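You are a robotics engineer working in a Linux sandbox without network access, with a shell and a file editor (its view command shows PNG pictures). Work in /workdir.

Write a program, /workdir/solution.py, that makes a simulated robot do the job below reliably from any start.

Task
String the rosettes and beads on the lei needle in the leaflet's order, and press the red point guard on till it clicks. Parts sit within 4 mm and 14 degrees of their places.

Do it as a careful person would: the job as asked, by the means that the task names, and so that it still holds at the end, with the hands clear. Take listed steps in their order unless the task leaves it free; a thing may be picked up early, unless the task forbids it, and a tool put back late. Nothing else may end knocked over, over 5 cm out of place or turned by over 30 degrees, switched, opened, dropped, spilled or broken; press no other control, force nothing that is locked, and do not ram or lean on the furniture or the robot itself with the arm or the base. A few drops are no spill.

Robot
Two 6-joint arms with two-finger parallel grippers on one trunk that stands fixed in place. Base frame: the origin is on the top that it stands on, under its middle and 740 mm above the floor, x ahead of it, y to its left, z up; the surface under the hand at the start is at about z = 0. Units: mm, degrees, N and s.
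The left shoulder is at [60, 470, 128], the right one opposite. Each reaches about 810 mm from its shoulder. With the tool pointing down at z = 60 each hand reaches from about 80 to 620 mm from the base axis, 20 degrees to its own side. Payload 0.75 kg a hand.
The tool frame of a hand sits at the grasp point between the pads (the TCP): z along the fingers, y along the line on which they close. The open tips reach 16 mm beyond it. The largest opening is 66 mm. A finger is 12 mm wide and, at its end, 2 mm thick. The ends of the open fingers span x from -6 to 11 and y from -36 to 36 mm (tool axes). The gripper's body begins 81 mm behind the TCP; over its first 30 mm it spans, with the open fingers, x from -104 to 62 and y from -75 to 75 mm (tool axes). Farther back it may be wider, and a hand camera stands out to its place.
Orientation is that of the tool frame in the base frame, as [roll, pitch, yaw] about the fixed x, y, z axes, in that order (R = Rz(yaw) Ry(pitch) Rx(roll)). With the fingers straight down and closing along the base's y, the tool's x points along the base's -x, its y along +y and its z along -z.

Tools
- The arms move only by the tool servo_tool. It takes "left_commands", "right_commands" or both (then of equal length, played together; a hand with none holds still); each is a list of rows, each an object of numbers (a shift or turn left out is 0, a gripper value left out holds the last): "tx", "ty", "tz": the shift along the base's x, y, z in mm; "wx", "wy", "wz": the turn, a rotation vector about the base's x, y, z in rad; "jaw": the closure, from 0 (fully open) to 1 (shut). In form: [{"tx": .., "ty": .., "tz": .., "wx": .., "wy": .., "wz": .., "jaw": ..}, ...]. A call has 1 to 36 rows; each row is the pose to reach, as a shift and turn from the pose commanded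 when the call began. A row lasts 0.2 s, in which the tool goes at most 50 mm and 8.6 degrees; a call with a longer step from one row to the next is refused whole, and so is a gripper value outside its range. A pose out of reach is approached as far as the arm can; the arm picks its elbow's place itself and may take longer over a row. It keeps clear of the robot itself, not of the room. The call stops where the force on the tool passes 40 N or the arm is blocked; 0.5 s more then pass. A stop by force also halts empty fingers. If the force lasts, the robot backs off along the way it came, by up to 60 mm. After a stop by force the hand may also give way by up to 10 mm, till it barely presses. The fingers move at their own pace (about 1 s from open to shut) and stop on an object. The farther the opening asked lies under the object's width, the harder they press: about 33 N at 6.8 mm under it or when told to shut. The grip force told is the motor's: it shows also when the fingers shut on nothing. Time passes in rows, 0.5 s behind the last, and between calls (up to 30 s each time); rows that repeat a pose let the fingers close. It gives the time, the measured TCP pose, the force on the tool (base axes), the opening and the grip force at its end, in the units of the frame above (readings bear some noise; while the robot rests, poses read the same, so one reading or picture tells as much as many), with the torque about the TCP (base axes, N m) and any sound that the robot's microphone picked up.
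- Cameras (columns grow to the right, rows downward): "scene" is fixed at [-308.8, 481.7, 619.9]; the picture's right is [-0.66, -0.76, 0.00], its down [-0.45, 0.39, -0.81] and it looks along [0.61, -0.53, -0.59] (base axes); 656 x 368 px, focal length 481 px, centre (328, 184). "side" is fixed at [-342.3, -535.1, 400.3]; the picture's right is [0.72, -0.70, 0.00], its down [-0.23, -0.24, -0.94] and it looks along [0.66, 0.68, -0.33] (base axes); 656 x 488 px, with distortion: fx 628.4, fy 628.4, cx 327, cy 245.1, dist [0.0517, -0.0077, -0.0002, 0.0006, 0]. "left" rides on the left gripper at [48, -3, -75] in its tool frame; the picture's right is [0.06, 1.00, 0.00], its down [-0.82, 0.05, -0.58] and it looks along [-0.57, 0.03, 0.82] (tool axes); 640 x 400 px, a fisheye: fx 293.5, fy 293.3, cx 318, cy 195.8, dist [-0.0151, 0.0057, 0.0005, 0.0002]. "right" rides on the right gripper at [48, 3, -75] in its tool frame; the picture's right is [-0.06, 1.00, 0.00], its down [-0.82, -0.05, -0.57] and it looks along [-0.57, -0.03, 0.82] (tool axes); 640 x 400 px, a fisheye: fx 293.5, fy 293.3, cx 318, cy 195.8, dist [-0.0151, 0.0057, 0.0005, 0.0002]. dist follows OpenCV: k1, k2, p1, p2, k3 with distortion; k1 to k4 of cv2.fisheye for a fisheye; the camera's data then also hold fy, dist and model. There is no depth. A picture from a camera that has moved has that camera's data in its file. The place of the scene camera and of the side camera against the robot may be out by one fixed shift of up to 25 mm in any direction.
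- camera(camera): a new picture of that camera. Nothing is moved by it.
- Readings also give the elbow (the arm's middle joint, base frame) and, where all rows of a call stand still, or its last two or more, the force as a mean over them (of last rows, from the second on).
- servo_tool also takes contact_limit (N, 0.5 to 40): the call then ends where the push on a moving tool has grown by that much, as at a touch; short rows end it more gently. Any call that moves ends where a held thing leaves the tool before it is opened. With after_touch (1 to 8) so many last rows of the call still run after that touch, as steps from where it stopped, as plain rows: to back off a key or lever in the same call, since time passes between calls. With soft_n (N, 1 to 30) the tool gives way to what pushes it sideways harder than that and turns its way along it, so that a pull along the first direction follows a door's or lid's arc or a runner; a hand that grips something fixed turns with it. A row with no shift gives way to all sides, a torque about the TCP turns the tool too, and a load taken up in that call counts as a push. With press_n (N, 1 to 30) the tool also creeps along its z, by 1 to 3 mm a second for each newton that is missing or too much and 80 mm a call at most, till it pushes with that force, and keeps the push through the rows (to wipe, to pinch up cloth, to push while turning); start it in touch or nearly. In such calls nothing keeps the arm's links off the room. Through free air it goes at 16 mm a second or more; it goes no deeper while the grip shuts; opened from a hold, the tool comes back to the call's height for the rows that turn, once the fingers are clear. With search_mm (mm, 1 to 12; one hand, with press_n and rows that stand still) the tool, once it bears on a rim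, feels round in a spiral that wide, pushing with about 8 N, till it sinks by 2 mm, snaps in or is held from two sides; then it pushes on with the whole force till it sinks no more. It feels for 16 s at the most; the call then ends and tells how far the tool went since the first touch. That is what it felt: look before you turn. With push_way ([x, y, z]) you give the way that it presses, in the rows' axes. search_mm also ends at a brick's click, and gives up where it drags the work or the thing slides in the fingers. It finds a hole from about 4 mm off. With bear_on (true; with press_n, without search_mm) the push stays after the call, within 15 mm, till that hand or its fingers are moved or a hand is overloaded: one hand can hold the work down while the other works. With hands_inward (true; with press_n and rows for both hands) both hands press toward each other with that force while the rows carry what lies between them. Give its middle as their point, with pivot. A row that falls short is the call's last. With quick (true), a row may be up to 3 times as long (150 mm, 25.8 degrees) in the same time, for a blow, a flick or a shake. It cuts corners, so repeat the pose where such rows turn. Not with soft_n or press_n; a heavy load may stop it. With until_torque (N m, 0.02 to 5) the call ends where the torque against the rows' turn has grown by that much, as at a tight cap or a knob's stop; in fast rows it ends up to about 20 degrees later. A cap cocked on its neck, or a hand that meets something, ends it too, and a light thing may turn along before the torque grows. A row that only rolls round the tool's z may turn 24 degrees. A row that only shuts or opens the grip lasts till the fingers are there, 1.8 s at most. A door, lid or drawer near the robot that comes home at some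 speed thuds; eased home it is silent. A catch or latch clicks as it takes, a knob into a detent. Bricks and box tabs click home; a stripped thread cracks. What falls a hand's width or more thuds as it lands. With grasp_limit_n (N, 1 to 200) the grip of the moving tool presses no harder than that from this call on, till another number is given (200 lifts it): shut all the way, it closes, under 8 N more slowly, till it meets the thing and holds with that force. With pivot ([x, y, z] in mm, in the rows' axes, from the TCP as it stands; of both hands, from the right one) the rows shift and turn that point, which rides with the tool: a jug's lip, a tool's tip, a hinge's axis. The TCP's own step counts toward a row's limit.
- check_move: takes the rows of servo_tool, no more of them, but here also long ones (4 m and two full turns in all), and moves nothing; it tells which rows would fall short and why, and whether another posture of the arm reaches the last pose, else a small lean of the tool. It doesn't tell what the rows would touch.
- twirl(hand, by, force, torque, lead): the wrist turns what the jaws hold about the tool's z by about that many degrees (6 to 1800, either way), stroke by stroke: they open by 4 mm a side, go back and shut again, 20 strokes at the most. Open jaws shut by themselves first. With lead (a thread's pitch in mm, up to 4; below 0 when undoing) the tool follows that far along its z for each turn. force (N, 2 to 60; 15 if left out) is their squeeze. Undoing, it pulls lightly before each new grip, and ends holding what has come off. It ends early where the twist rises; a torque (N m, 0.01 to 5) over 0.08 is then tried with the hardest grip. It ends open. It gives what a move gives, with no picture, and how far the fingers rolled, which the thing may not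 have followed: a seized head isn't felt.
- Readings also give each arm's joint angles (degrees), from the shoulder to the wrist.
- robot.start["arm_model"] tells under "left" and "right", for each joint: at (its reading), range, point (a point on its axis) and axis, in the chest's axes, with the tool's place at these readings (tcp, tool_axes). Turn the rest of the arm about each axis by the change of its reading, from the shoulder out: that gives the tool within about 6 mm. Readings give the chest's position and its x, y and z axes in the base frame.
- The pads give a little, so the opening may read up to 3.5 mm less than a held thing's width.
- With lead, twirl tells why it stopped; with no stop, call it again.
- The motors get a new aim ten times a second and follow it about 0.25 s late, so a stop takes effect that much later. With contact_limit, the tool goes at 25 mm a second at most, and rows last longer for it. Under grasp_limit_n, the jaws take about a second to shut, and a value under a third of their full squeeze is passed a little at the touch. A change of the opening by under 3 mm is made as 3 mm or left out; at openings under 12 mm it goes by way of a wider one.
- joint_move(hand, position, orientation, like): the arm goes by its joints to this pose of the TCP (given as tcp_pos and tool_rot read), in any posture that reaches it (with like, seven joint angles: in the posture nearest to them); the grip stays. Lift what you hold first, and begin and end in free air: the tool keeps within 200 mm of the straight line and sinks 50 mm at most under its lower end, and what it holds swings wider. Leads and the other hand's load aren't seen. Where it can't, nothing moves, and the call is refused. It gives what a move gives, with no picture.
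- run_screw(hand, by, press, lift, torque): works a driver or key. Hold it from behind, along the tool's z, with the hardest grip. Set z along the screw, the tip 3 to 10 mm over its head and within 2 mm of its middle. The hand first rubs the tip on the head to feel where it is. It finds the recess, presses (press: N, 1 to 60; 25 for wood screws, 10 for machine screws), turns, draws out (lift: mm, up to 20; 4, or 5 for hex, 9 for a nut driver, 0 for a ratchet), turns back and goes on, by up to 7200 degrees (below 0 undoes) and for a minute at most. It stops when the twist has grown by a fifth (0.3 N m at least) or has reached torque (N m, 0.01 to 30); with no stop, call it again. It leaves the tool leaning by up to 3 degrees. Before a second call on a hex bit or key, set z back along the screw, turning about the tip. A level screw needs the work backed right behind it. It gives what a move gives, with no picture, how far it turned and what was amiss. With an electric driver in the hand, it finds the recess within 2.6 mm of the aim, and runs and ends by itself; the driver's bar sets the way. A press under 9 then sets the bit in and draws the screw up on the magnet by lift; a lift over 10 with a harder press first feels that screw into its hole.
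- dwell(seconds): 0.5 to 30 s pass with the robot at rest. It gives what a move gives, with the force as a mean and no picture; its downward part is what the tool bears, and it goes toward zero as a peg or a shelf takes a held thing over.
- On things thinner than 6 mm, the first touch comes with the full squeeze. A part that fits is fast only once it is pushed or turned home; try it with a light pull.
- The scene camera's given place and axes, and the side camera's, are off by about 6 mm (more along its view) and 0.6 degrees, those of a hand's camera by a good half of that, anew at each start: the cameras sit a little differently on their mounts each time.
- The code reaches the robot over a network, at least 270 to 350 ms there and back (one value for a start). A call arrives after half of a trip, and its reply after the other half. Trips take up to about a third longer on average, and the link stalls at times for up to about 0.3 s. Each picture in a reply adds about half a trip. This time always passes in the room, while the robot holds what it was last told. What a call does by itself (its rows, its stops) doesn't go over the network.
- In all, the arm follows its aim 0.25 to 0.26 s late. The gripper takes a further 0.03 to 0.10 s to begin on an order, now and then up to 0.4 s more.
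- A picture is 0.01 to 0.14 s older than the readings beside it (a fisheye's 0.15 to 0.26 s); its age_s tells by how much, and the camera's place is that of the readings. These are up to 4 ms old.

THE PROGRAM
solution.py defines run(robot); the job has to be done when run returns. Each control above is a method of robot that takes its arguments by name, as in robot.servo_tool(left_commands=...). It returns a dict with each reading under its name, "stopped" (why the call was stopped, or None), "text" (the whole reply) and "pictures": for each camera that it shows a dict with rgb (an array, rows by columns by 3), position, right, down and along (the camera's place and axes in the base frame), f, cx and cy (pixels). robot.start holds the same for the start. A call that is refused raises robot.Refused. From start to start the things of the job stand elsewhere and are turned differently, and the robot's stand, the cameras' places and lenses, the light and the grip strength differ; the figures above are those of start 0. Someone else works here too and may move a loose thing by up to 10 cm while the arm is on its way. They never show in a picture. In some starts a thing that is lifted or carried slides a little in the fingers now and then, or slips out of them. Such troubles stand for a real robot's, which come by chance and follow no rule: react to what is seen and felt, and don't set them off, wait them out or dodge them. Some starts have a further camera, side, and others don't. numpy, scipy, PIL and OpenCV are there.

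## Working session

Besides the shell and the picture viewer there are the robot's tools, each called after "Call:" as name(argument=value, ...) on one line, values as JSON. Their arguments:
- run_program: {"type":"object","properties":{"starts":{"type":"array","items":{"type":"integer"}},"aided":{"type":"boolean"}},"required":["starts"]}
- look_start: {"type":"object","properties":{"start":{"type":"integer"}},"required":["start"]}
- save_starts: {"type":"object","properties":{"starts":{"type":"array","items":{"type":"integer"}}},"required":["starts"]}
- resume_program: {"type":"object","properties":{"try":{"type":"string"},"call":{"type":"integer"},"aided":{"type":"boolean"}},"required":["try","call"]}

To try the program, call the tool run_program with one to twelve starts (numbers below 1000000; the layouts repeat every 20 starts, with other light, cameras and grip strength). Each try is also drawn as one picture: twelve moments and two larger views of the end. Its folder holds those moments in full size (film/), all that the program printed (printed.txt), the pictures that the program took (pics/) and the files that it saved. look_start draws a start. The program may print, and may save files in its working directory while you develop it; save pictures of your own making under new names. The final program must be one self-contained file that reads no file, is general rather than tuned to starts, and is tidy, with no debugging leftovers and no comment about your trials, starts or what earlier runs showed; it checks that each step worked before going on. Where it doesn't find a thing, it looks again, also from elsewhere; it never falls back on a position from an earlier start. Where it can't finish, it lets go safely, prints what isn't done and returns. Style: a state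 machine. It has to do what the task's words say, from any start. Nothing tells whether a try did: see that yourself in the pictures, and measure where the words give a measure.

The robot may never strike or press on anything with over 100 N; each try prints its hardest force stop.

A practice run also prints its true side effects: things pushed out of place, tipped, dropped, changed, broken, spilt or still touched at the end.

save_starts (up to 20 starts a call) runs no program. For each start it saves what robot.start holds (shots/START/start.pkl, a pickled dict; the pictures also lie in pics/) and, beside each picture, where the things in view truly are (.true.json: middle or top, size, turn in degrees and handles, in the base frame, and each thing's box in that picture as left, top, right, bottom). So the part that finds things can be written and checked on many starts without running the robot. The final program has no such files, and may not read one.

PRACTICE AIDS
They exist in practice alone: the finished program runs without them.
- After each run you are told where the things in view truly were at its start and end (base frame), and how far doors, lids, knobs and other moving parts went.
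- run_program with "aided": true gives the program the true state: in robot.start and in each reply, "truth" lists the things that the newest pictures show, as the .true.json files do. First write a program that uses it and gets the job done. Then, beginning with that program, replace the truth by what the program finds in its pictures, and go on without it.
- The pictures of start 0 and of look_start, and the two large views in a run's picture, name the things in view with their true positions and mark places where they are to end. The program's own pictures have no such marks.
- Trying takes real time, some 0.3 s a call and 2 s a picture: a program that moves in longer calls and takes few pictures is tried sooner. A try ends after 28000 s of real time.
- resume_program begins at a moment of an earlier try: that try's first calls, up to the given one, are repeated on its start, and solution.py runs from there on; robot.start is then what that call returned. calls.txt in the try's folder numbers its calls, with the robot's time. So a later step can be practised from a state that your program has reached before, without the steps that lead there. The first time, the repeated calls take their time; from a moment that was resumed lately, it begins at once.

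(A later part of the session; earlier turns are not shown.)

```bash
cd /workdir; cat src/c_room.py src/d_arm.py src/g_plan.py
```

```text
# ----------------------------------------------------------------------------- keeping clear

CARRY_HEIGHT, TRAVEL_HEIGHT = 75.0, 285.0
FINGER_BALLS = np.array([(1, 12, 6.5), (2, 1, 9), (5, -14, 12), (9, -34, 18), (14, -60, 25)], float)  # out, z, radius
BODY_BALLS = np.array([(0, y, -100, 28) for y in (-52, -18, 18, 52)]
                      + [(-78, 0, -105, 43), (-42, 0, -115, 25), (50, 0, -82, 18),
                         (0, 0, -135, 36), (0, 0, -170, 38), (0, 0, -205, 44)], float)
FINGERS = slice(0, 2 * len(FINGER_BALLS))
FINGER_ENDS = slice(0, 2 * len(FINGER_BALLS), len(FINGER_BALLS))
BODY = slice(2 * len(FINGER_BALLS), None)


def arm_balls(chain, q, opening):
    """Centres and radii of balls that wrap the fingers, the hand and the arm at these joint angles."""
    p, rot, points, _ = chain.links(q)
    fingers = [(0, side * (opening / 2 + out), z, radius) for side in (-1, 1) for out, z, radius in FINGER_BALLS]
    hand = np.vstack([fingers, BODY_BALLS])
    shoulder, elbow, wrist = (points[..., i, None, :] for i in (1, 2, 4))
    steps = np.linspace(0.15, 1, 7)[:, None]
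    centres = [p[..., None, :] + hand[:, :3] @ np.swapaxes(rot, -1, -2),
               wrist + (elbow - wrist) * steps, shoulder + (elbow - shoulder) * steps[2:]]
    return np.concatenate(centres, -2), np.r_[hand[:, 3], 48, 44, 34, 32, 32, 38, 45, [40] * 5]


def outside(solid, points):
    """How far points lie outside a solid that is given by its planes (outward normal, offset)."""
    return norm(np.maximum(points @ solid[:, :3].T - solid[:, 3], 0))


class Room:
    """What an arm has to keep clear of: upright posts, balls, solids bounded by planes, and the table."""

    def __init__(self, arm, other, posts, solids):
        trunk = [(-0.3 * max(z - 90, 0), 0, z, 28) for z in range(110, 600, 30)]
        bases = [(0, 0, 56, 45), (0, 0, 50, 110)] + [(arm.chain.shoulder[0], side * arm.chain.shoulder[1], *size)
                                                     for side in (-1, 1) for size in ((119, 25), (111, 80), (70, 160))]
        self.arm, self.solids, self.balls = arm, solids, np.array(trunk, float)
        if other is not None:
            centres, radii = arm_balls(other.chain, other.joints(), other.width)
            self.balls = np.vstack([trunk, np.c_[centres, radii + 10]])
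        self.posts = np.array(bases + list(posts), float)

    def gaps(self, q, opening):
        """The free space round each of the arm's balls."""
        centres, radii = arm_balls(self.arm.chain, q, opening)
        sideways = norm(centres[..., None, :2] - self.posts[:, :2]) - self.posts[:, 2]
        above = centres[..., None, 2] - self.posts[:, 3]
        gaps = np.hypot(np.maximum(sideways, 0), np.maximum(above, 0)).min(-1)
        gaps = np.minimum(gaps, (norm(centres[..., None, :] - self.balls[:, :3]) - self.balls[:, 3]).min(-1))
        for solid in self.solids:
            gaps = np.minimum(gaps, outside(solid, centres))
        gaps[..., BODY] = np.minimum(gaps[..., BODY], centres[..., BODY, 2] - BOARD_TOP)
        return (gaps - radii)[..., :-5]

    def rise(self, q, top, or_sink=False):
        """Joint angles along the way straight up from q to this height, or as far as the arm reaches."""
        chain, path = self.arm.chain, [q]
        p, rot = chain.pose(q)
        top = top if or_sink else max(top, p[2])
        for z in np.linspace(p[2], top, int(np.ceil(abs(top - p[2]) / 15)) + 1)[1:]:
            next_q = chain.follow(np.r_[p[:2], z], rot, path[-1])
            if not chain.allows(next_q):
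                break
            path.append(next_q)

    def shouldered(self, q, top):
        """The joint angles at which the shoulder alone has raised the hand from q to this height."""
        path = q - np.radians(np.arange(0, 40, 2.0))[:, None] * np.eye(6)[1]
        return path[np.argmax(self.arm.chain.pose(path)[0][:, 2] > top - 15)]

    def route(self, goal, opening, load, margin):
        """Legs of joint angles that lead to the goal: up, across and down again. A load is kept low where it can be."""
        chain, start = self.arm.chain, self.arm.joints()
        hub = chain.solve(np.r_[chain.shoulder[:2] + 300 * flat(-45 * self.arm.side)[:2], 320], attitude(135 * self.arm.side, 0))
        ways = [(0, None), (110, None), (TRAVEL_HEIGHT, None), (TRAVEL_HEIGHT + 45, None), (TRAVEL_HEIGHT, "shoulder"),
                (TRAVEL_HEIGHT + 90, "shoulder"), (TRAVEL_HEIGHT, "hub"), (0, "hub")]
        if load and chain.pose(start)[0][2] < CARRY_HEIGHT + 30:
            ways = [(CARRY_HEIGHT + more, None) for more in (0, 15, 30)] + ways
        for top, detour in ways:
            low = 0 < top < 110
            up, down = self.rise(start, top), self.rise(goal, top, low)[::-1]
            stops = [np.r_[hub[:5], (start[5] + goal[5]) / 2]] if detour == "hub" else []
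            if detour is not None:
                stops = [self.shouldered(up[-1], top), *stops, self.shouldered(down[0], top)]
            stops = [up[-1], *stops, down[0]]
            level = np.vstack([np.linspace(a, b, int(np.degrees(np.abs(b - a).max()) / 1.5) + 2)
                               for a, b in zip(stops, stops[1:])])
            tips = chain.pose(level)[0]
            gaps = self.gaps(level, opening)
            gaps[:, FINGER_ENDS] -= load
            wanted = np.minimum(margin, np.minimum(*(gaps[end] - 3 + 0.15 * norm(tips - tips[end])[:, None] for end in (0, -1))))
            short = norm(tips - tips[0]).max() < 110 and np.degrees(np.abs(goal - start).max()) < 30
            high = top >= TRAVEL_HEIGHT or gaps.min() >= margin and tips[:, 2].min() > (55 if low else 85)
            last = self.gaps(down, opening)
            clear = last.min() > 15 if low else last[:, FINGERS].min() > -3 and last[:, BODY].min() > 3
            if np.all(gaps >= wanted) and (short or high) and clear:
                return [leg for leg in (up, level, down) if len(leg) > 1]
        return None


# ----------------------------------------------------------------------------- arms

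STICTION_STEP = 0.5  # how much farther the aim goes when the joints stick


class Trouble(Exception):
    """A step did not come out as it should."""


class OutOfReach(Trouble):
    """The arm could not get to a pose."""


class Arm:
    """One arm: its readings, its calibration and the ways it moves. Poses are true ones unless named as read."""

    def __init__(self, robot, hand):
        self.robot, self.hand = robot, hand
        self.side = 1 if hand == "left" else -1
        self.chain = Chain(robot.start, hand)
        self.errors = np.zeros(17)  # joint offsets (6), sag (5), shift (3) and turn (3) of the camera's mount
        self.clicks, self.shut = 0, False
        self.white = neutral([robot.start["pictures"][hand]["rgb"]])
        self.note(robot.start)
        self.aim = p, rot = self.chain.pose(self.q)
        picture = robot.start["pictures"][hand]
        self.mount = (rot.T @ (np.array(picture["position"]) - p),
                      rot.T @ squared_up(np.transpose([picture[k] for k in ("right", "down", "along")])))

    def note(self, reply):
        """Take over the readings of a reply."""
        def reading(name):
            return np.array(reply[f"{self.hand}_{name}"], float)

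        rot = Rotation.from_euler("xyz", reading("tool_rot"), degrees=True).as_matrix()
        coarse = np.radians(reading("joint angles"))[self.chain.live]
        fine = self.chain.follow(reading("tcp_pos"), rot, coarse)
        self.q = coarse if fine is None else fine
        self.force, self.width, self.squeeze = reading("force"), float(reading("grip_width")), float(reading("gripper_force"))
        self.clicks += any(word in str(reply.get("heard")) for word in ("snap", "click"))

    def holds(self):
        return self.shut and self.width > 8 and self.squeeze > 2

    def bend(self, q, errors=None):
        """How far the true joint angles lie from their readings."""
        errors = self.errors if errors is None else errors
        p, rot, points, axes = self.chain.links(q)
        levers = np.cross(axes, (p - 110 * rot[..., 2])[..., None, :] - points)[..., 2] / 300
        return np.radians(errors[:6] + np.r_[0, errors[6:11]] * levers)

    def joints(self):
        return self.q + self.bend(self.q)

    def pose(self):
        return self.chain.pose(self.joints())

    def camera_in_tool(self, errors=None):
        errors = self.errors if errors is None else errors
        return self.mount[0] + errors[11:14], turn(np.radians(errors[14:17])) @ self.mount[1]

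    def eye(self, q, errors=None):
        p, rot = self.chain.pose(q + self.bend(q, errors))
        place, axes = self.camera_in_tool(errors)
        return p + rot @ place, rot @ axes

    def look(self):
        return View(self, self.robot.camera(camera=self.hand)["pictures"][self.hand])

    def order(self, control, poses, opening=None, **options):
        """Hand poses as read to one of the robot's controls, and give its reply."""
        rows = []
        for p, rot in poses:
            step = np.r_[p - self.aim[0], turn_vector(rot @ self.aim[1].T)]
            rows.append(dict(zip(("tx", "ty", "tz", "wx", "wy", "wz"), map(float, step))))
            if opening is not None:
                rows[-1]["jaw"] = float(np.clip(1 - opening / WIDEST, 0, 1))
        try:
            return control(**{self.hand + "_commands": rows}, **options)
        except self.robot.Refused as refusal:
            raise Trouble(f"a move was refused ({refusal})")

    def may_come_down(self, p, rot):
        """Whether the robot's own guard lets the hand, as open as it is now, come down onto a pose near by."""
        q = self.chain.solve(p, rot)
        p, rot = self.chain.pose(q - self.bend(q))
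        return "fall short:" not in self.order(self.robot.check_move, [(p + z * UP, rot) for z in (35, 15, -6)])["text"]

    def play(self, poses, opening=None, **options):
        """Run through poses as read; a stop or a pose out of reach raises Trouble."""
        reply = self.order(self.robot.servo_tool, poses, opening, **options)
        self.note(reply)
        self.aim = self.chain.pose(self.q)
        self.shut |= opening == 0
        if reply["stopped"]:
            raise Trouble(f"the {self.hand} arm was {reply['stopped']}")
        if "out of reach" in reply["text"]:
            raise OutOfReach(f"the {self.hand} arm fell short of a pose")
        self.aim = poses[-1]
        self.shut &= not opening

    def travel(self, legs, opening=None, pace=30.0):
        """Follow legs of true joint angles, resting a moment at the end of each."""
        poses = [self.aim]
        for leg in legs:
            for p, rot in zip(*self.chain.pose(leg - self.bend(leg))):
                poses += [(p, rot)]
            poses += [poses[-1]]
        poses = paced(poses, pace) + [poses[-1]]
        for first in range(0, len(poses), 25):
            self.play(poses[first:first + 25], opening)

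    def nudge(self, shift):
        p, rot = self.aim
        rows = int(norm(shift) / 10) + 1
        self.play([(p + np.multiply(shift, k / rows), rot) for k in range(1, rows + 1)])

    def set_opening(self, opening):
        self.play([self.aim] * 5, opening)

    def grip(self, force):
        """Shut the fingers with this force, and wait until they are at rest."""
        for rows in (6, 1, 1, 1, 1):
            before = self.width
            self.play([self.aim] * rows, 0, grasp_limit_n=force)
            if abs(self.width - before) < 0.6:
                break

    def lag(self):
        """How far the hand stays above its aim."""
        return self.chain.pose(self.q)[0][2] - self.aim[0][2]

    def lift(self, height, steered=0.0):
        """Raise the hand by about this much, or as far as it reaches; the steered part is done in short steps."""
        start = self.pose()[0]
        with suppress(OutOfReach):
            for _ in range(14):
                moved = self.pose()[0] - start
                if moved[2] > height - 4:
                    break
                if steered and moved[2] < steered:
                    self.nudge(UP * (3 + max(self.lag(), 0) / 2) - 0.8 * moved * [1, 1, 0])
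                else:
                    self.nudge(UP * (height - moved[2] + max(self.lag(), 0) + 3))

    def lower(self, point, goal, gate, tolerance, push=None):
        """Steer a point of the hand down onto the goal, passing the gate's height only when in line.

        Ends where the hand is held up or, with a push (N), at that force or a click. Gives the height still missing."""
        outward = unit((goal - self.chain.shoulder) * [1, 1, 0])
        ways = np.array([outward, np.cross(UP, outward)])
        earlier, wound, height, free, waits, drop, clicks = np.zeros(2), np.zeros(2), None, None, 0, 0.0, self.clicks
        for _ in range(90):
            p, now = self.pose()
            here = p + now @ point
            aside, short, clear = ways @ (goal - here), here[2] - goal[2], here[2] - gate
            if height is not None and (free is None or clear > 0 and height - here[2] > 0.6 * drop > 0):
                free = self.lag(), self.force[2]
            pressed, trailing = (self.force[2] - free[1], self.lag() - free[0]) if free and clear < 1 else (0, 0)
            held_up = trailing > 6 or trailing > 3 and pressed > 5
            if short < 0.6 or (held_up if push is None else pressed > push or self.clicks > clicks):
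                return max(short, 0.0)
            if push is not None and pressed > 5 and norm(aside) > 2.5:
                break
            drop = min(np.clip(0.4 * clear, 1.8, 9) if clear > -2 else 3.0, max(short, 1.2))
            if 0 < clear < 9 and norm(aside) > tolerance + 0.15 * clear and waits < 12:
                drop, waits = 0.0, waits + 1
            stuck = (np.abs(aside) > 0.4) & (aside * earlier > 0.7 * earlier ** 2)
            freed = ~stuck & (aside * np.sign(wound) < 0.6)
            steer = (0.5 * aside * (np.abs(aside) > 0.25) + STICTION_STEP * np.sign(aside) * stuck
                     - np.clip(0.35 * wound, -1.4, 1.4) * freed)
            earlier, wound, height = aside, (wound + steer * stuck) * ~freed, here[2]
            self.nudge(steer @ ways - drop * UP)
        raise Trouble(f"the {self.hand} hand could not be steered down")


def paced(poses, pace):
    """Rows along a string of poses, none longer than the pace or than a small turn; repeated poses stay."""
    rows, last = [], poses[0]
    for i in range(1, len(poses)):
        here, after = poses[i], poses[min(i + 1, len(poses) - 1)]
        if here is not after and here is not poses[i - 1] and stride(last, after, pace) <= 1:
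            continue
        count = max(1, int(np.ceil(stride(last, here, pace))))
        spin = turn_vector(here[1] @ last[1].T)
        rows += [(last[0] + (here[0] - last[0]) * k / count, turn(spin * k / count) @ last[1])
                 for k in range(1, count + 1)]
        last = here
    return rows


def stride(a, b, pace):
    return max(norm(b[0] - a[0]) / pace, np.degrees(norm(turn_vector(b[1] @ a[1].T))) / 7)


# ----------------------------------------------------------------------------- planning

STANDING_LEAN, LYING_LEAN = 30.0, 58.0  # the hand's lean at the needle, for parts that were taken standing or lying
PICK_LEANS = (-36.0, 40.0)
HEADINGS = np.arange(-180.0, 180.0, 15.0)
FINE_HEADINGS = np.arange(-180.0, 180.0, 7.5)
HOVER = 48.0


@dataclass
class Grasp:
    """A way to take a part: the hand, its attitude, and the lean at which it will hold the part upright, if it will."""
    arm: Arm
    thing: Thing
    heading: float
    lean: float
    upright: float

    def rot(self):
        return attitude(self.heading, self.lean)

    def near(self, other, degrees):
        """Whether the other grasp is made by the same hand in an attitude within so many degrees."""
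        return other.arm is self.arm and max(abs(wrapped(other.heading - self.heading)), abs(other.lean - self.lean)) < degrees

    def endwise(self):
        """How far the jaws close along the part's hole, from 0 to 1."""
        return 0.0 if self.thing.stands() else abs(self.thing.axis @ self.rot()[:, 1])

    def opening(self):
        kind = self.thing.kind
        return min(2 * max(kind.radius, kind.half * self.endwise()) + 13, WIDEST)

    def point(self):
        """Where between the fingers the part's middle has to lie for their ends to stay just above its support."""
        height, lean = self.thing.height(), np.radians(self.lean)
        if self.thing.kind.form == "rosette" and self.thing.place[2] > 17:
            height += 4
        inset = np.clip(3.3 + 0.7 * (height - 7) + max(30 - abs(self.lean), 0) / 11, 2, 6)
        depth = np.clip((height - 2.4 - inset * abs(np.sin(lean))) / np.cos(lean), 1, 7)
        return np.array([np.sign(lean) * (inset - 6), 0.0, FINGER_END - depth])

    def tcp(self):
        return self.thing.place - self.rot() @ self.point()


@dataclass
class Station:
    """How an arm comes to the needle, and where it finds the stand and (for each lean) the needle's point."""
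    heading: float
    lookout: np.ndarray  # from the needle's point to where the camera sees the stand past a held part
    stand: Thing
    tips: dict


def merit(room, p, rot, opening, rise=HOVER):
    """How roomy and easy a pose and the way down to it are; None if they will not do."""
    chain = room.arm.chain
    q = chain.solve(p, rot)
    if q is None:
        return None
    path = room.rise(q, p[2] + rise)
    gaps = room.gaps(path, opening)
    fingers, body = gaps[:, FINGERS].min(), gaps[:, BODY].min()
    if chain.pose(path[-1])[0][2] < p[2] + rise - 1 or fingers < -6 or body < 4:
        return None
    joints = np.degrees(path[-1])
    stretch = norm(chain.links(q)[2][4] - chain.shoulder) / chain.span
    strain = (max(abs(joints[3]) - 40, 0) + max(45 - joints[4], 0) + max(joints[4] - 105, 0) + max(abs(joints[5]) - 130, 0)) / 5
    roominess = 2 * min(fingers, 10) + min(body, 30) - 15 * max(-1 - fingers, 0)
    return roominess - strain - 60 * max(stretch - 0.7, 0) - max(np.degrees(q[2]) - 140, 0)


def ways_to_string(thing):
    """Headings and leans (at the part, at the needle) that bring the part upright with level jaws."""
    if thing.stands():
        return [(heading, STANDING_LEAN + more, STANDING_LEAN) for heading in FINE_HEADINGS for more in (0, 6)]
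    ways = []
    for axis in [thing.axis] + [-thing.axis] * (thing.kind.form == "bead"):
        tilt = angle_between(axis, UP)
        for upright in (STANDING_LEAN, LYING_LEAN):
            for heading, lean in ((bearing(axis), upright - tilt), (bearing(-axis), upright + tilt)):
                allowed = np.clip(lean, *PICK_LEANS)
                if abs(allowed - lean) < 7:
                    ways.append((heading, allowed, upright))
    return ways


def ways_to_shift(thing):
    """Headings and leans at which the part can be taken so as to lay it down elsewhere."""
    headings = FINE_HEADINGS
    if thing.kind is GUARD and not thing.stands():
        headings = wrapped(bearing(thing.axis) + np.arange(0, 360, 90))
    return [(heading, lean, None) for heading in headings for lean in (36.0, 30.0, 22.0, 15.0, 0.0, -15.0, -24.0, -30.0)]
```

```bash
cd /workdir; ls runs/039_start136 runs/039_start136/film | head -60; grep -n "^ *76[5-9]\|^ *77[0-2]" runs/039_start136/calls.txt | cut -c1-300; cat /tmp/drops.py; sed -n 1,150p src/e_survey.py | grep -n "lay_board" -A28
```

```text
runs/039_start136:
calls.txt
film
film.png
job.pkl
meas.pkl
out.txt
pics
printed.txt
solution.py
start.pkl
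trace.txt
views.pkl

runs/039_start136/film:
00_0s.png
01_60s.png
02_131s.png
03_221s.png
04_350s.png
05_551s.png
06_754s.png
07_983s.png
08_1210s.png
09_1496s.png
10_1842s.png
11_2162s.png
765:765 1289.4 s servo_tool
766:766 1292.0 s servo_tool
767:767 1293.1 s servo_tool
768:768 1294.7 s servo_tool
769:769 1299.7 s servo_tool
770:770 1301.8 s servo_tool
771:771 1303.4 s servo_tool
772:772 1309.1 s servo_tool
import sys,re; sys.path.insert(0,'/workdir/tools')
from data import *
for d in sorted(glob.glob('/workdir/runs/0[23][0-9]_*')):
    if not os.path.exists(d+'/out.txt') or os.path.basename(d)<'024': continue
    L=open(d+'/out.txt').read().split('\n'); ev=[]
    for i,l in enumerate(L):
        m=re.search(r'call (\d+) heard (\w+) stopped .*held thing left.* at \[(.*)\]',l)
        if m:
            k=next((re.search(r'The (.*) has slipped',x) for x in L[i:i+5] if 'has slipped' in x),None)
            if k: ev.append((int(m[1]),np.array(m[3].split(),float),k[1]))
    if not ev: continue
    R=[]
    with open(d+'/views.pkl','rb') as f:
        while True:
            try: r=pickle.load(f)
            except EOFError: break
            R.append((r['call'],r['truth']))
    for call,p,name in ev:
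        before=[np.array(t['centre']) for c,T in R if c<call for t in T or [] if name in t['name']]
        stand=[np.array(t['centre']) for c,T in R for t in T or [] if 'needle stand' in t['name']][0]
        new=next(((t['centre'],t['tilt']) for c,T in R if c>call for t in T or [] if name in t['name'] and min(norm(t['centre']-b) for b in before)>2.5 and t['centre'][2]<40),None)
        print(os.path.basename(d)[:11].ljust(12),name.ljust(13),'at',p.round(),'from needle',(p-stand)[:2].round(),'->',new and (new[0],new[1]),'rolled',new and round(float(norm(np.array(new[0])[:2]-p[:2]))))
140:def lay_board(stand, rosettes):
141-    """The board as a solid, and its pins as posts; its turn about the stand follows from the rosettes on their pins."""
142-    def fit(angle):
143-        pins = stand + np.array(ROSETTE_PINS) @ turn(UP * np.radians(angle))[:2, :2].T
144-        return sum(min(norm(pins - place).min(), 20) for place in rosettes) + abs(angle) / 100
145-
146-    axes = turn(UP * np.radians(min(np.arange(-180, 180, 0.5), key=fit)))
147-    sides = [(*way * axes[:, i], way * (axes[:2, i] @ stand + edge))
148-             for i in (0, 1) for way, edge in zip((-1, 1), BOARD_EDGES[i])]
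149-    pins = [(*stand + axes[:2, :2] @ pin, 2.0, top) for pins, top in ((ROSETTE_PINS, 23.0), (BEAD_PINS, 15.0)) for pin in pins]
150-    return np.array(sides + [(*UP, BOARD_TOP)]), pins
```

```bash
cd /workdir; grep -n ">>>" runs/039_start135/out.txt | cut -c1-200; tail -40 runs/039_start135/out.txt | cut -c1-220
```

```text
20:>>> The black bead is on the needle.
36:>>> The blue rosette is on the needle.
51:>>> The purple bead is on the needle.
67:>>> The pink rosette is on the needle.
83:>>> The green bead is on the needle.
98:>>> The white rosette is on the needle.
113:>>> The black bead is on the needle.
128:>>> The pink rosette is on the needle.
143:>>> The purple bead is on the needle.
158:>>> The white rosette is on the needle.
167:>>> Setback: the right arm was stopped in row 5 (right hand): the held thing left the tool; the commanded pose is now the measured one.
169:>>> The green bead has slipped out of the fingers.
186:>>> The green bead is on the needle.
201:>>> The blue rosette is on the needle.
219:>>> The point guard is on the needle.
226:>>> The lei is strung and the point guard has clicked on.
[699] inspect 11 blue rosette left h-120 l30 u30.0 [373. 178.  21.]
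    inspect v[119, 120] blue rosette: d[0.3 1.9 2.4] tilt 1 fit 0.28 n[56, 54] m[1, 1] s1.01 | err [5.1 3.4 2.2] true [368. 176.  21.] tilt 0
    vet h-120 l30 w61 True read-est [-4. -2. -2.]
    take v[121] blue rosette: d[-0.4 -0.1  0. ] tilt 1 fit 0.12 n[48] m[1] s1.00 | err [4.7 3.3 2.2] true [368. 176.  21.] tilt 0
    lower calls 709-721 short 0.4 start [-3.  6. 33.] lag -0>5 entry 0.72 after 0.72 end [-0.  -0.5  0.4] Fz 1.1 rot 1.1
    width 31.0 squeeze 16.3 held [-1.57  0.   11.56] wanted [-2.    0.   12.84]
    watch_stand v[122] needle stand: d[-0.7 -0.   0. ] tilt 0 fit 0.08 n[48] m[0] s1.00 | err [4.1 1.6] true [308.  51. 103.] tilt 0
[735] thread 11 
    check_hold v[123] blue rosette: d[-0.1 -0.2 -0.1] tilt 2 fit 0.14 n[34] m[1] s1.00 | err [3.7 5.6 1.9] true [311.  52. 241.] tilt 1
    lower calls 737-751 short 0.0 start [ 2.  4. 54.] lag -2>3 entry 0.41 after 0.86 end [-0.9 -0.  -0.7] Fz 1.3 rot 1.8
    check_hold v[124] blue rosette: d[-0.   0.  -0.1] tilt 1 fit 0.13 n[32] m[1] s1.00 | err [4.6 5.  2.3] true [307.  49. 186.] tilt 1
    watch_stand v[125] needle stand: d[-0.3 -0.3  0.2] tilt 0 fit 0.08 n[37] m[0] s1.00 | err [4.4 1.3] true [308.  51. 103.] tilt 0
    on_needle v[125] blue rosette: d[-1.   0.6  1.3] tilt 0 fit 0.49 n[59] m[1] s1.00 | err [3.5 4.7 2.3] true [308.  50. 178.] tilt 0
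>>> The blue rosette is on the needle.
[758] choose 12 
[758] inspect 12 point guard right h98 l30 u30.0 [ 362. -153.   16.]
    inspect v[126, 127] point guard: d[-0.9  0.8 -0.2] tilt 91 fit 0.33 n[60, 60] m[0, 0] s0.99 | err [7.5 1.5 0.3] true [ 354. -154.   16.] tilt 90
[764] choose 12 
[764] inspect 12 point guard right h-174 l-33 u58.0 [ 361. -153.   16.]
    inspect v[128, 129] point guard: d[1.7 0.9 0.6] tilt 87 fit 0.12 n[60, 60] m[0, 0] s0.98 | err [9.2 2.3 0.9] true [ 354. -154.   16.] tilt 90
    vet h-174 l-29 w28 True read-est [  0. -15.  -2.]
    take v[130] point guard: d[ 0.2  0.1 -0.1] tilt 87 fit 0.08 n[60] m[0] s0.99 | err [9.4 2.4 0.8] true [ 354. -154.   16.] tilt 90
    lower calls 772-782 short 0.0 start [-1.  1. 35.] lag 1>-1 entry 0.43 after 1.30 end [-0.7 -1.1 -0.7] Fz 1.1 rot 0.8
    width 13.2 squeeze 19.1 held [ 1.05  0.   13.26] wanted [ 2.59  0.   13.63]
    watch_stand v[131] needle stand: d[-0.6 -0.1 -0.1] tilt 0 fit 0.07 n[48] m[0] s0.99 | err [3.9 1.4] true [308.  51. 103.] tilt 0
[789] thread 12 
    check_hold v[132] point guard: d[-0.1  0.1 -0.3] tilt 4 fit 0.11 n[31] m[0] s0.99 | err [ 5.2  1.3 -0.4] true [312.  50. 235.] tilt 5
    lower calls 791-805 short 0.4 start [ 4. -1. 36.] lag -10>3 entry 1.24 after 1.24 end [0.8 0.1 0.4] Fz 5.9 rot 0.9
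    check_hold v[133] point guard: d[-0.3  0.3 -0.4] tilt 9 fit 0.12 n[16] m[0] s0.99 | err [ 4.5  1.4 -0.5] true [309.  51. 199.] tilt 4
    watch_stand v[134] needle stand: d[-0.3  0.5  0.2] tilt 0 fit 0.06 n[38] m[0] s0.99 | err [4.2 2. ] true [308.  51. 103.] tilt 0
    on_needle v[134] point guard: d[ 0.2  2.8 -1. ] tilt 0 fit 0.19 n[60] m[0] s0.99 | err [ 4.   3.1 -1. ] true [308.  51. 199.] tilt 0
>>> The point guard is on the needle.
[812] choose 13 
[812] press 13 
    press v[135, 136] point guard: d[ 0.8 -0.7  3.1] tilt 1 fit 0.25 n[60, 60] m[0, 0] s0.97 | err [5.5 1.  3.1] true [308.  51. 199.] tilt 0
    call 838 heard snap stopped None w 0.7 F [ 0.8  0.7 19.9] at [312.32  55.16 227.02]
    lower calls 819-838 short 11.7 start [ 2. -2. 36.] lag -8>25 entry 1.61 after 1.61 end [ 0.1  0.4 11.7] Fz 19.9 rot 3.2
[839] finish 13 
>>> The lei is strung and the point guard has clicked on.
real time 3429 cpu 82
```

```bash
cd /workdir; sed -n 158,187p runs/039_start135/out.txt | cut -c1-220; python3 /tmp/drops.py 2>&1 | cut -c1-200 | tail -60; grep -n "BOARD_EDGES\|_PINS" src/*.py | head
```

```text
>>> The white rosette is on the needle.
[617] choose 10 
[617] inspect 10 green bead right h158 l30 u30.0 [ 161. -265.   10.]
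    inspect v[104, 105] green bead: d[ 1.5 -1.3 -2.2] tilt 1 fit 0.13 n[49, 60] m[1, 1] s0.98 | err [10.1 -0.6  0.9] true [ 152. -266.    7.] tilt 0
    vet h158 l30 w31 True read-est [-7. -4.  4.]
    take v[106] green bead: d[-0.4 -0.1 -0.3] tilt 1 fit 0.06 n[60] m[1] s0.97 | err [ 9.7 -0.7  0.5] true [ 152. -266.    7.] tilt 0
    lower calls 627-637 short 0.0 start [-0. -3. 39.] lag 4>7 entry 0.38 after 0.68 end [-0.6 -0.3 -0.3] Fz 0.5 rot 1.1
    width 16.5 squeeze 22.4 held [-3.06  0.   12.91] wanted [-2.7   0.   13.59]
    call 641 heard None stopped stopped in row 5 (right hand): the held thing left the tool; the commanded pose is now the measured one w 0.0 F [-0.2 -0.1 -2. ] at [ 159.71 -272.77   91.81]
>>> Setback: the right arm was stopped in row 5 (right hand): the held thing left the tool; the commanded pose is now the measured one.
[641] recover 10 
>>> The green bead has slipped out of the fingers.
[643] choose 10 
[643] search 10 
[653] choose 10 
[653] inspect 10 green bead right h-82 l30 u30.0 [  30. -325.   12.]
    inspect v[112, 113] green bead: d[-1.5 -0.7 -5.5] tilt 2 fit 0.20 n[60, 60] m[1, 1] s0.99 | err [ 9.2 -0.4 -0.2] true [  19. -325.    7.] tilt 180
    vet h-75 l30 w31 True read-est [  2. -10.   5.]
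    take v[114] green bead: d[-0.2 -0.1 -0.2] tilt 2 fit 0.09 n[60] m[1] s0.99 | err [ 9.  -0.4 -0.4] true [  19. -325.    7.] tilt 180
    lower calls 661-671 short 0.0 start [ 1.  1. 36.] lag 1>2 entry 0.54 after 0.54 end [ 0.2 -0.3 -1.1] Fz 0.5 rot 0.8
    width 16.2 squeeze 23.8 held [-2.8   0.   12.15] wanted [-2.7   0.   13.59]
    watch_stand v[115] needle stand: d[-0.1 -0.2 -0.1] tilt 0 fit 0.07 n[47] m[0] s0.99 | err [3.4 1.4] true [309.  51. 103.] tilt 0
[677] thread 10 
    check_hold v[116] green bead: d[0.3 0.3 0.9] tilt 4 fit 0.04 n[38] m[1] s1.02 | err [3.7 1.  1.2] true [312.  50. 236.] tilt 178
    lower calls 679-693 short 0.1 start [ 3. -0. 48.] lag -8>-19 entry 1.01 after 1.01 end [-0.3 -0.1  0.1] Fz 1.2 rot 3.1
    check_hold v[117] green bead: d[ 0.1 -0.   0.3] tilt 1 fit 0.33 n[38] m[1] s1.01 | err [4.2 1.3 2.4] true [308.  50. 187.] tilt 177
    watch_stand v[118] needle stand: d[0.1 0.2 0.1] tilt 0 fit 0.08 n[39] m[0] s0.99 | err [3.6 1.7] true [309.  51. 103.] tilt 0
    on_needle v[118] green bead: d[ 1.6  1.2 -1.1] tilt 4 fit 0.54 n[60] m[1] s0.99 | err [ 4.4  1.5 -0.1] true [309.  51. 167.] tilt 180
>>> The green bead is on the needle.
[699] choose 11 
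024_start12  point guard   at [260.  42. 255.] from needle [ 0. -8.] -> ([228.0, -54.0, 16.0], 90) rolled 101
024_start7   point guard   at [ 216. -134.  190.] from needle [-44. -84.] -> ([261.0, -114.0, 16.0], 90) rolled 49
025_start21  blue rosette  at [311.  24.  49.] from needle [ 51. 124.] -> ([333.0, 7.0, 20.0], 19) rolled 28
025_start27  pink rosette  at [265. -35. 210.] from needle [ 5. 15.] -> None rolled None
025_start33  green bead    at [ 284. -231.  239.] from needle [ -26. -131.] -> ([-230.0, 224.0, -731.0], 82) rolled 686
025_start34  green bead    at [ 110. -191.  148.] from needle [ -50. -191.] -> ([76.0, -263.0, 16.0], 0) rolled 80
030_start24  black bead    at [ 122. -124.   75.] from needle [-88. -74.] -> ([76.0, -127.0, 11.0], 180) rolled 46
030_start24  black bead    at [ 219. -178.  239.] from needle [   9. -128.] -> ([238.0, -225.0, 20.0], 0) rolled 50
030_start31  point guard   at [305. -78. 277.] from needle [ 95. -78.] -> ([346.0, -71.0, 16.0], 90) rolled 42
030_start35  white rosette at [271. 270.  91.] from needle [-39. 220.] -> ([270.0, 260.0, 23.0], 29) rolled 10
030_start35  white rosette at [276. 261.  85.] from needle [-34. 211.] -> ([266.0, 260.0, 22.0], 26) rolled 10
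030_start38  white rosette at [262. 293. 106.] from needle [ 52. 293.] -> ([257.0, 292.0, 22.0], 26) rolled 5
030_start47  purple bead   at [170.  92.  75.] from needle [-90. 142.] -> ([172.0, 122.0, 16.0], 0) rolled 30
030_start47  pink rosette  at [292. 145.  82.] from needle [ 32. 195.] -> ([305.0, 152.0, 21.0], 23) rolled 15
032_start37  black bead    at [ 263. -216.   74.] from needle [  53. -216.] -> ([283.0, -229.0, 22.0], 45) rolled 24
032_start37  white rosette at [253. 290.  97.] from needle [ 43. 290.] -> ([258.0, 288.0, 22.0], 26) rolled 5
035_start44  green bead    at [ 222. -185.  124.] from needle [  12. -135.] -> ([209.0, -186.0, 16.0], 0) rolled 13
036_start57  black bead    at [ 214. -135.  240.] from needle [   4. -135.] -> ([199.0, -94.0, 20.0], 180) rolled 44
036_start69  purple bead   at [343.  79.  97.] from needle [133.  29.] -> ([350.0, 82.0, 16.0], 0) rolled 7
039_start12  point guard   at [ 326. -225.  105.] from needle [  66. -175.] -> ([331.0, -223.0, 16.0], 90) rolled 6
039_start13  green bead    at [ 247. -471.   77.] from needle [ -63. -371.] -> ([400.0, -451.0, 9.0], 133) rolled 154
039_start13  green bead    at [ 307. -248.  153.] from needle [  -3. -148.] -> ([415.0, -152.0, 16.0], 180) rolled 145
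039_start13  green bead    at [ 160. -273.   92.] from needle [-150. -323.] -> ([19.0, -325.0, 7.0], 180) rolled 150
039_start13  purple bead   at [ 212. -112.  187.] from needle [   2. -162.] -> ([212.0, -84.0, 16.0], 180) rolled 28
039_start13  green bead    at [ 122. -192.   67.] from needle [ -88. -242.] -> ([-931.0, -776.0, -731.0], 98) rolled 1204
src/e_survey.py:5:BOARD_EDGES = ((-95, 165), (-330, 330))  # the board and its pins, measured from the needle
src/e_survey.py:6:ROSETTE_PINS = [(x, y) for x in (-30, 60) for y in (125, 205, 285)]
src/e_survey.py:7:BEAD_PINS = [(x, y) for x in (-35, 35) for y in (-120, -185, -250)] + [(105, -185)]
src/e_survey.py:143:        pins = stand + np.array(ROSETTE_PINS) @ turn(UP * np.radians(angle))[:2, :2].T
src/e_survey.py:148:             for i in (0, 1) for way, edge in zip((-1, 1), BOARD_EDGES[i])]
src/e_survey.py:149:    pins = [(*stand + axes[:2, :2] @ pin, 2.0, top) for pins, top in ((ROSETTE_PINS, 23.0), (BEAD_PINS, 15.0)) for pin in pins]
```

View /workdir/runs/039_start136/film.png

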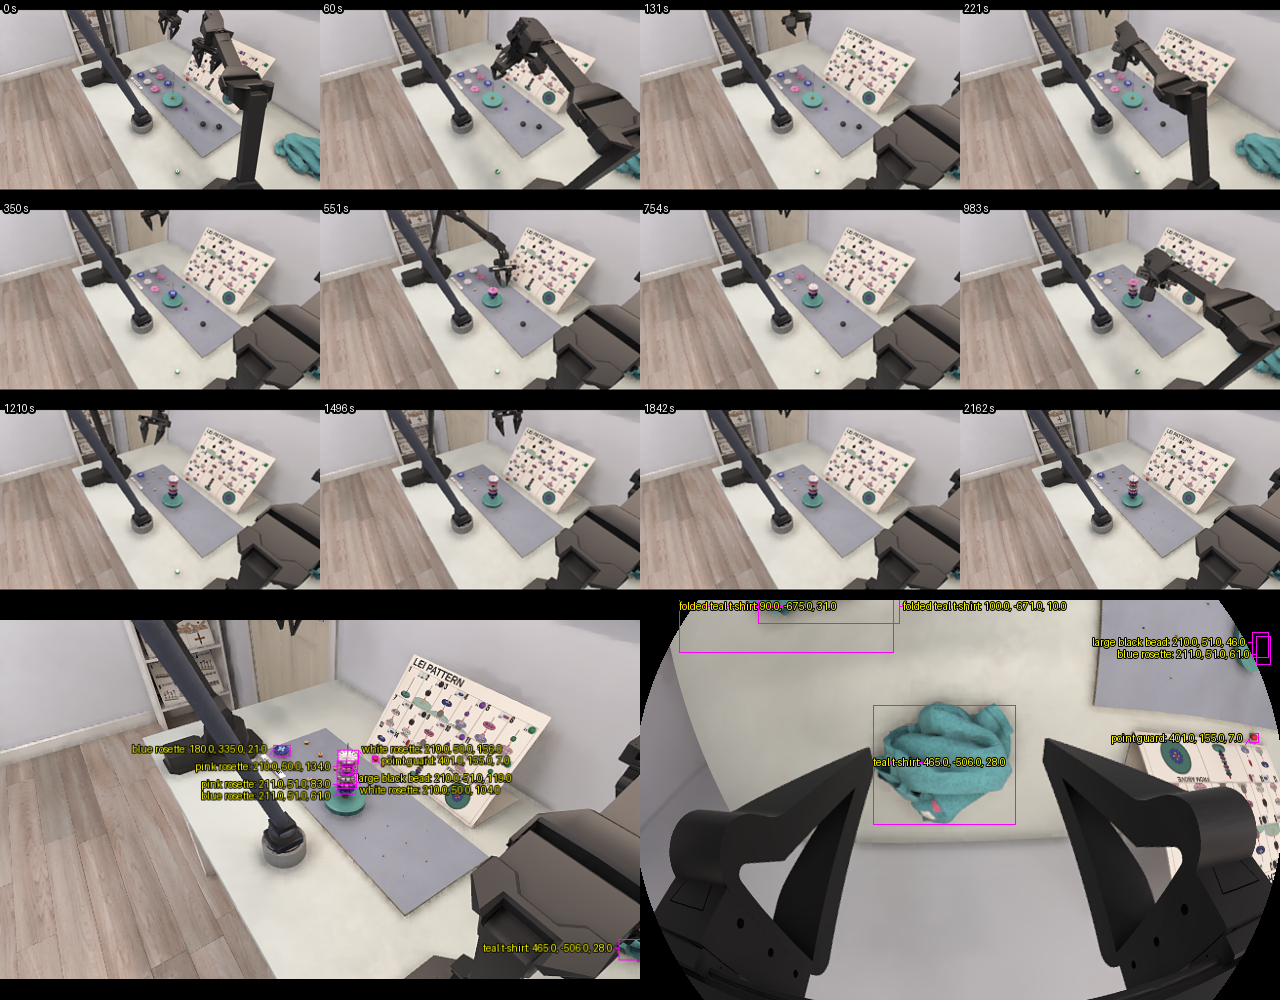

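```bash
cd /workdir; for f in runs/039_*/out.txt; do echo "== $f"; grep -n -B7 -A6 "could not be steered\|has not clicked" $f | cut -c1-200; done | head -120
```

```text
== runs/039_start121/out.txt
== runs/039_start123/out.txt
== runs/039_start125/out.txt
206-    watch_stand v[126] needle stand: d[-0.   0.2 -0.1] tilt 0 fit 0.13 n[40] m[0] s0.99 | err [-1.3 -0.8] true [209.   1. 103.] tilt 0
207-    on_needle v[126] point guard: d[-0.4 -1.  -2.3] tilt 2 fit 0.41 n[60] m[0] s0.99 | err [-2.2 -1.7 -2.3] true [209.   1. 199.] tilt 0
208->>> The point guard is on the needle.
209-[783] choose 13 
210-[783] press 13 
211-    press v[127, 128] point guard: d[ 2.5 -1.7 -0.5] tilt 1 fit 0.43 n[60, 60] m[0, 0] s0.97 | err [ 0.1 -2.5 -0.5] true [209.   1. 199.] tilt 0
212-    lower calls 789-814 short None start [ 0. -3. 37.] lag -7>26 entry 2.58 after 2.58 end [-2.3 -1.1 12. ] Fz 19.1 rot 3.5
213:>>> Setback: the left hand could not be steered down.
214-[814] recover 13 
215-[816] choose 13 
216-[816] press 13 
217-    press v[129, 130] point guard: d[-0.1  3.4 -0. ] tilt 7 fit 0.31 n[60, 60] m[0, 0] s0.98 | err [-2.5  1.6  1. ] true [209.   2. 198.] tilt 8
218-    lower calls 822-847 short 12.2 start [ 0.  5. 34.] lag -10>44 entry 0.92 after 0.92 end [ 0.2  0.4 12.2] Fz 33.0 rot 6.3
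219:>>> Setback: the point guard has not clicked.
220-[848] recover 13 
221-[849] choose 13 
222-[849] press 13 
223-    press v[131, 132] point guard: d[ 1.4 -2.8 -1.8] tilt 7 fit 0.35 n[60, 60] m[0, 0] s0.99 | err [-1.  -2.6 -0.8] true [209.   0. 198.] tilt 8
224-    lower calls 855-886 short None start [-1. -2. 37.] lag -7>43 entry 3.27 after 3.27 end [ 3.1  1.1 13. ] Fz 31.9 rot 5.5
225:>>> Setback: the left hand could not be steered down.
226-[886] recover 13 
227-    call 888 heard snap stopped None w 14.0 F [-1.5  3.3 -1.8] at [212.89  11.09 256.68]
228-[888] choose 13 
229-[888] press 13 
230-[888] finish 13 
231->>> The lei is strung and the point guard has clicked on.
== runs/039_start127/out.txt
== runs/039_start132/out.txt
== runs/039_start133/out.txt
== runs/039_start134/out.txt
== runs/039_start135/out.txt
== runs/039_start136/out.txt
== runs/039_start142/out.txt
== runs/039_start148/out.txt
== runs/039_start150/out.txt
```

```bash
cd /workdir; for f in runs/039_*/out.txt; do echo "== $f"; grep -n -B9 -A6 "does not go over" $f | cut -c1-200;  grep -n -B4 -A8 "no longer where" $f | cut -c1-200; done | head -120
```

```text
== runs/039_start121/out.txt
== runs/039_start123/out.txt
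== runs/039_start125/out.txt
== runs/039_start127/out.txt
== runs/039_start132/out.txt
36->>> The blue rosette is on the needle.
37-[184] choose 2 
38-[184] inspect 2 purple bead left h-98 l30 u30.0 [394.  72.  17.]
39-    inspect v[48, 49] purple bead: NONE None
40:>>> Setback: the purple bead is no longer where it was.
41-[190] recover 2 
42-[191] choose 2 
43-[191] inspect 2 purple bead right h165 l30 u30.0 [151. -58.   9.]
44-    inspect v[50, 51] purple bead: d[ 1.3 -0.4 -1.9] tilt 1 fit 0.15 n[60, 60] m[1, 1] s0.97 | err [ 0.9  0.9 -0.1] true [151. -59.   7.] tilt 0
45-    vet h165 l30 w31 True read-est [ 1. -6. -8.]
46-    take v[52] purple bead: d[ 0.2  0.2 -0.3] tilt 3 fit 0.33 n[60] m[1] s0.97 | err [ 1.1  1.1 -0.5] true [151. -59.   7.] tilt 0
47-    lower calls 201-212 short 0.0 start [ 0. -5. 34.] lag -0>9 entry 0.29 after 0.70 end [ 0.  -0.4 -0.5] Fz 1.3 rot 1.5
48-    width 16.5 squeeze 23.0 held [-2.56 -0.   12.39] wanted [-2.7   0.   13.59]
== runs/039_start133/out.txt
68->>> The pink rosette is on the needle.
69-[274] choose 4 
70-[274] inspect 4 green bead right h75 l30 u30.0 [ 458. -245.   17.]
71-    inspect v[53, 54] green bead: NONE None
72:>>> Setback: the green bead is no longer where it was.
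73-[280] recover 4 
74-[282] choose 4 
75-[282] inspect 4 green bead right h172 l30 u30.0 [ 207. -489.    8.]
76-    inspect v[55, 56] green bead: d[ 1.1 -0.2 -2.2] tilt 2 fit 0.12 n[51, 60] m[1, 1] s0.99 | err [ 9.5  0.6 -1.1] true [ 199. -490.    7.] tilt 0
77-    vet h172 l30 w31 True read-est [-7.  4.  3.]
78-    take v[57] green bead: d[ 0.2  0.  -0.4] tilt 3 fit 0.04 n[60] m[1] s0.97 | err [ 9.7  0.7 -1.5] true [ 199. -490.    7.] tilt 0
79-    lower calls 290-301 short 0.0 start [ 2.  1. 40.] lag 5>7 entry 0.57 after 0.57 end [ 0.1 -0.1 -0.4] Fz 1.1 rot 1.1
80-    width 16.6 squeeze 23.3 held [-2.58  0.   12.83] wanted [-2.7   0.   13.59]
== runs/039_start134/out.txt
== runs/039_start135/out.txt
== runs/039_start136/out.txt
== runs/039_start142/out.txt
== runs/039_start148/out.txt
139-    width 16.4 squeeze 23.0 held [ 1.22  0.   11.1 ] wanted [ 1.06  0.   12.13]
140-    watch_stand v[95] needle stand: d[-0.6  0.4  0.2] tilt 0 fit 0.13 n[48] m[0] s0.99 | err [-2.   0.7] true [260. -49. 103.] tilt 0
141-[552] thread 8 
142-    check_hold v[96] purple bead: d[ 0.6  0.2 -0.7] tilt 6 fit 0.31 n[38] m[1] s0.98 | err [-3.9 -0.   1.4] true [263. -53. 239.] tilt 2
143-    lower calls 554-569 short 16.7 start [ 1. -5. 51.] lag -4>10 entry 1.61 after 1.61 end [ 1.5 -0.5 16.7] Fz 5.3 rot 1.2
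144-    check_hold v[97] purple bead: d[ 0.2  0.2 -0.6] tilt 6 fit 0.31 n[38] m[1] s0.98 | err [-4.1  0.7  0.9] true [259. -50. 231.] tilt 2
145-    lower calls 573-586 short 16.2 start [-3. -1. 43.] lag -12>8 entry 1.51 after 1.51 end [ 1.4  0.5 16.2] Fz 6.4 rot 1.3
146-    check_hold v[98] purple bead: d[ 0.2  0.1 -0.2] tilt 2 fit 0.22 n[38] m[1] s0.99 | err [-3.5  1.   0.3] true [263. -49. 239.] tilt 6
147-    lower calls 590-605 short 15.8 start [ 1. -1. 50.] lag -5>11 entry 1.33 after 1.33 end [ 1.1  0.7 15.8] Fz 6.8 rot 0.7
148:>>> Setback: the purple bead does not go over the needle's point.
149-[607] recover 8 
150-    watch_stand v[99] needle stand: d[-0.1  0.4  0.2] tilt 0 fit 0.07 n[48] m[0] s0.99 | err [-1.4  0.7] true [260. -49. 103.] tilt 0
151-[610] thread 8 
152-    check_hold v[100] purple bead: d[ 0.1  0.1 -0.3] tilt 9 fit 0.26 n[38] m[1] s0.99 | err [-3.3  0.8  0.4] true [261. -55. 240.] tilt 2
153-    lower calls 612-630 short 0.6 start [ 0. -5. 51.] lag -4>3 entry 0.38 after 1.07 end [-0.7 -0.2  0.6] Fz 1.3 rot 1.6
154-    check_hold v[101] purple bead: d[-0.   0.1  0.2] tilt 8 fit 0.33 n[38] m[1] s1.00 | err [-3.2  0.6  0.7] true [260. -50. 189.] tilt 1
== runs/039_start150/out.txt
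```

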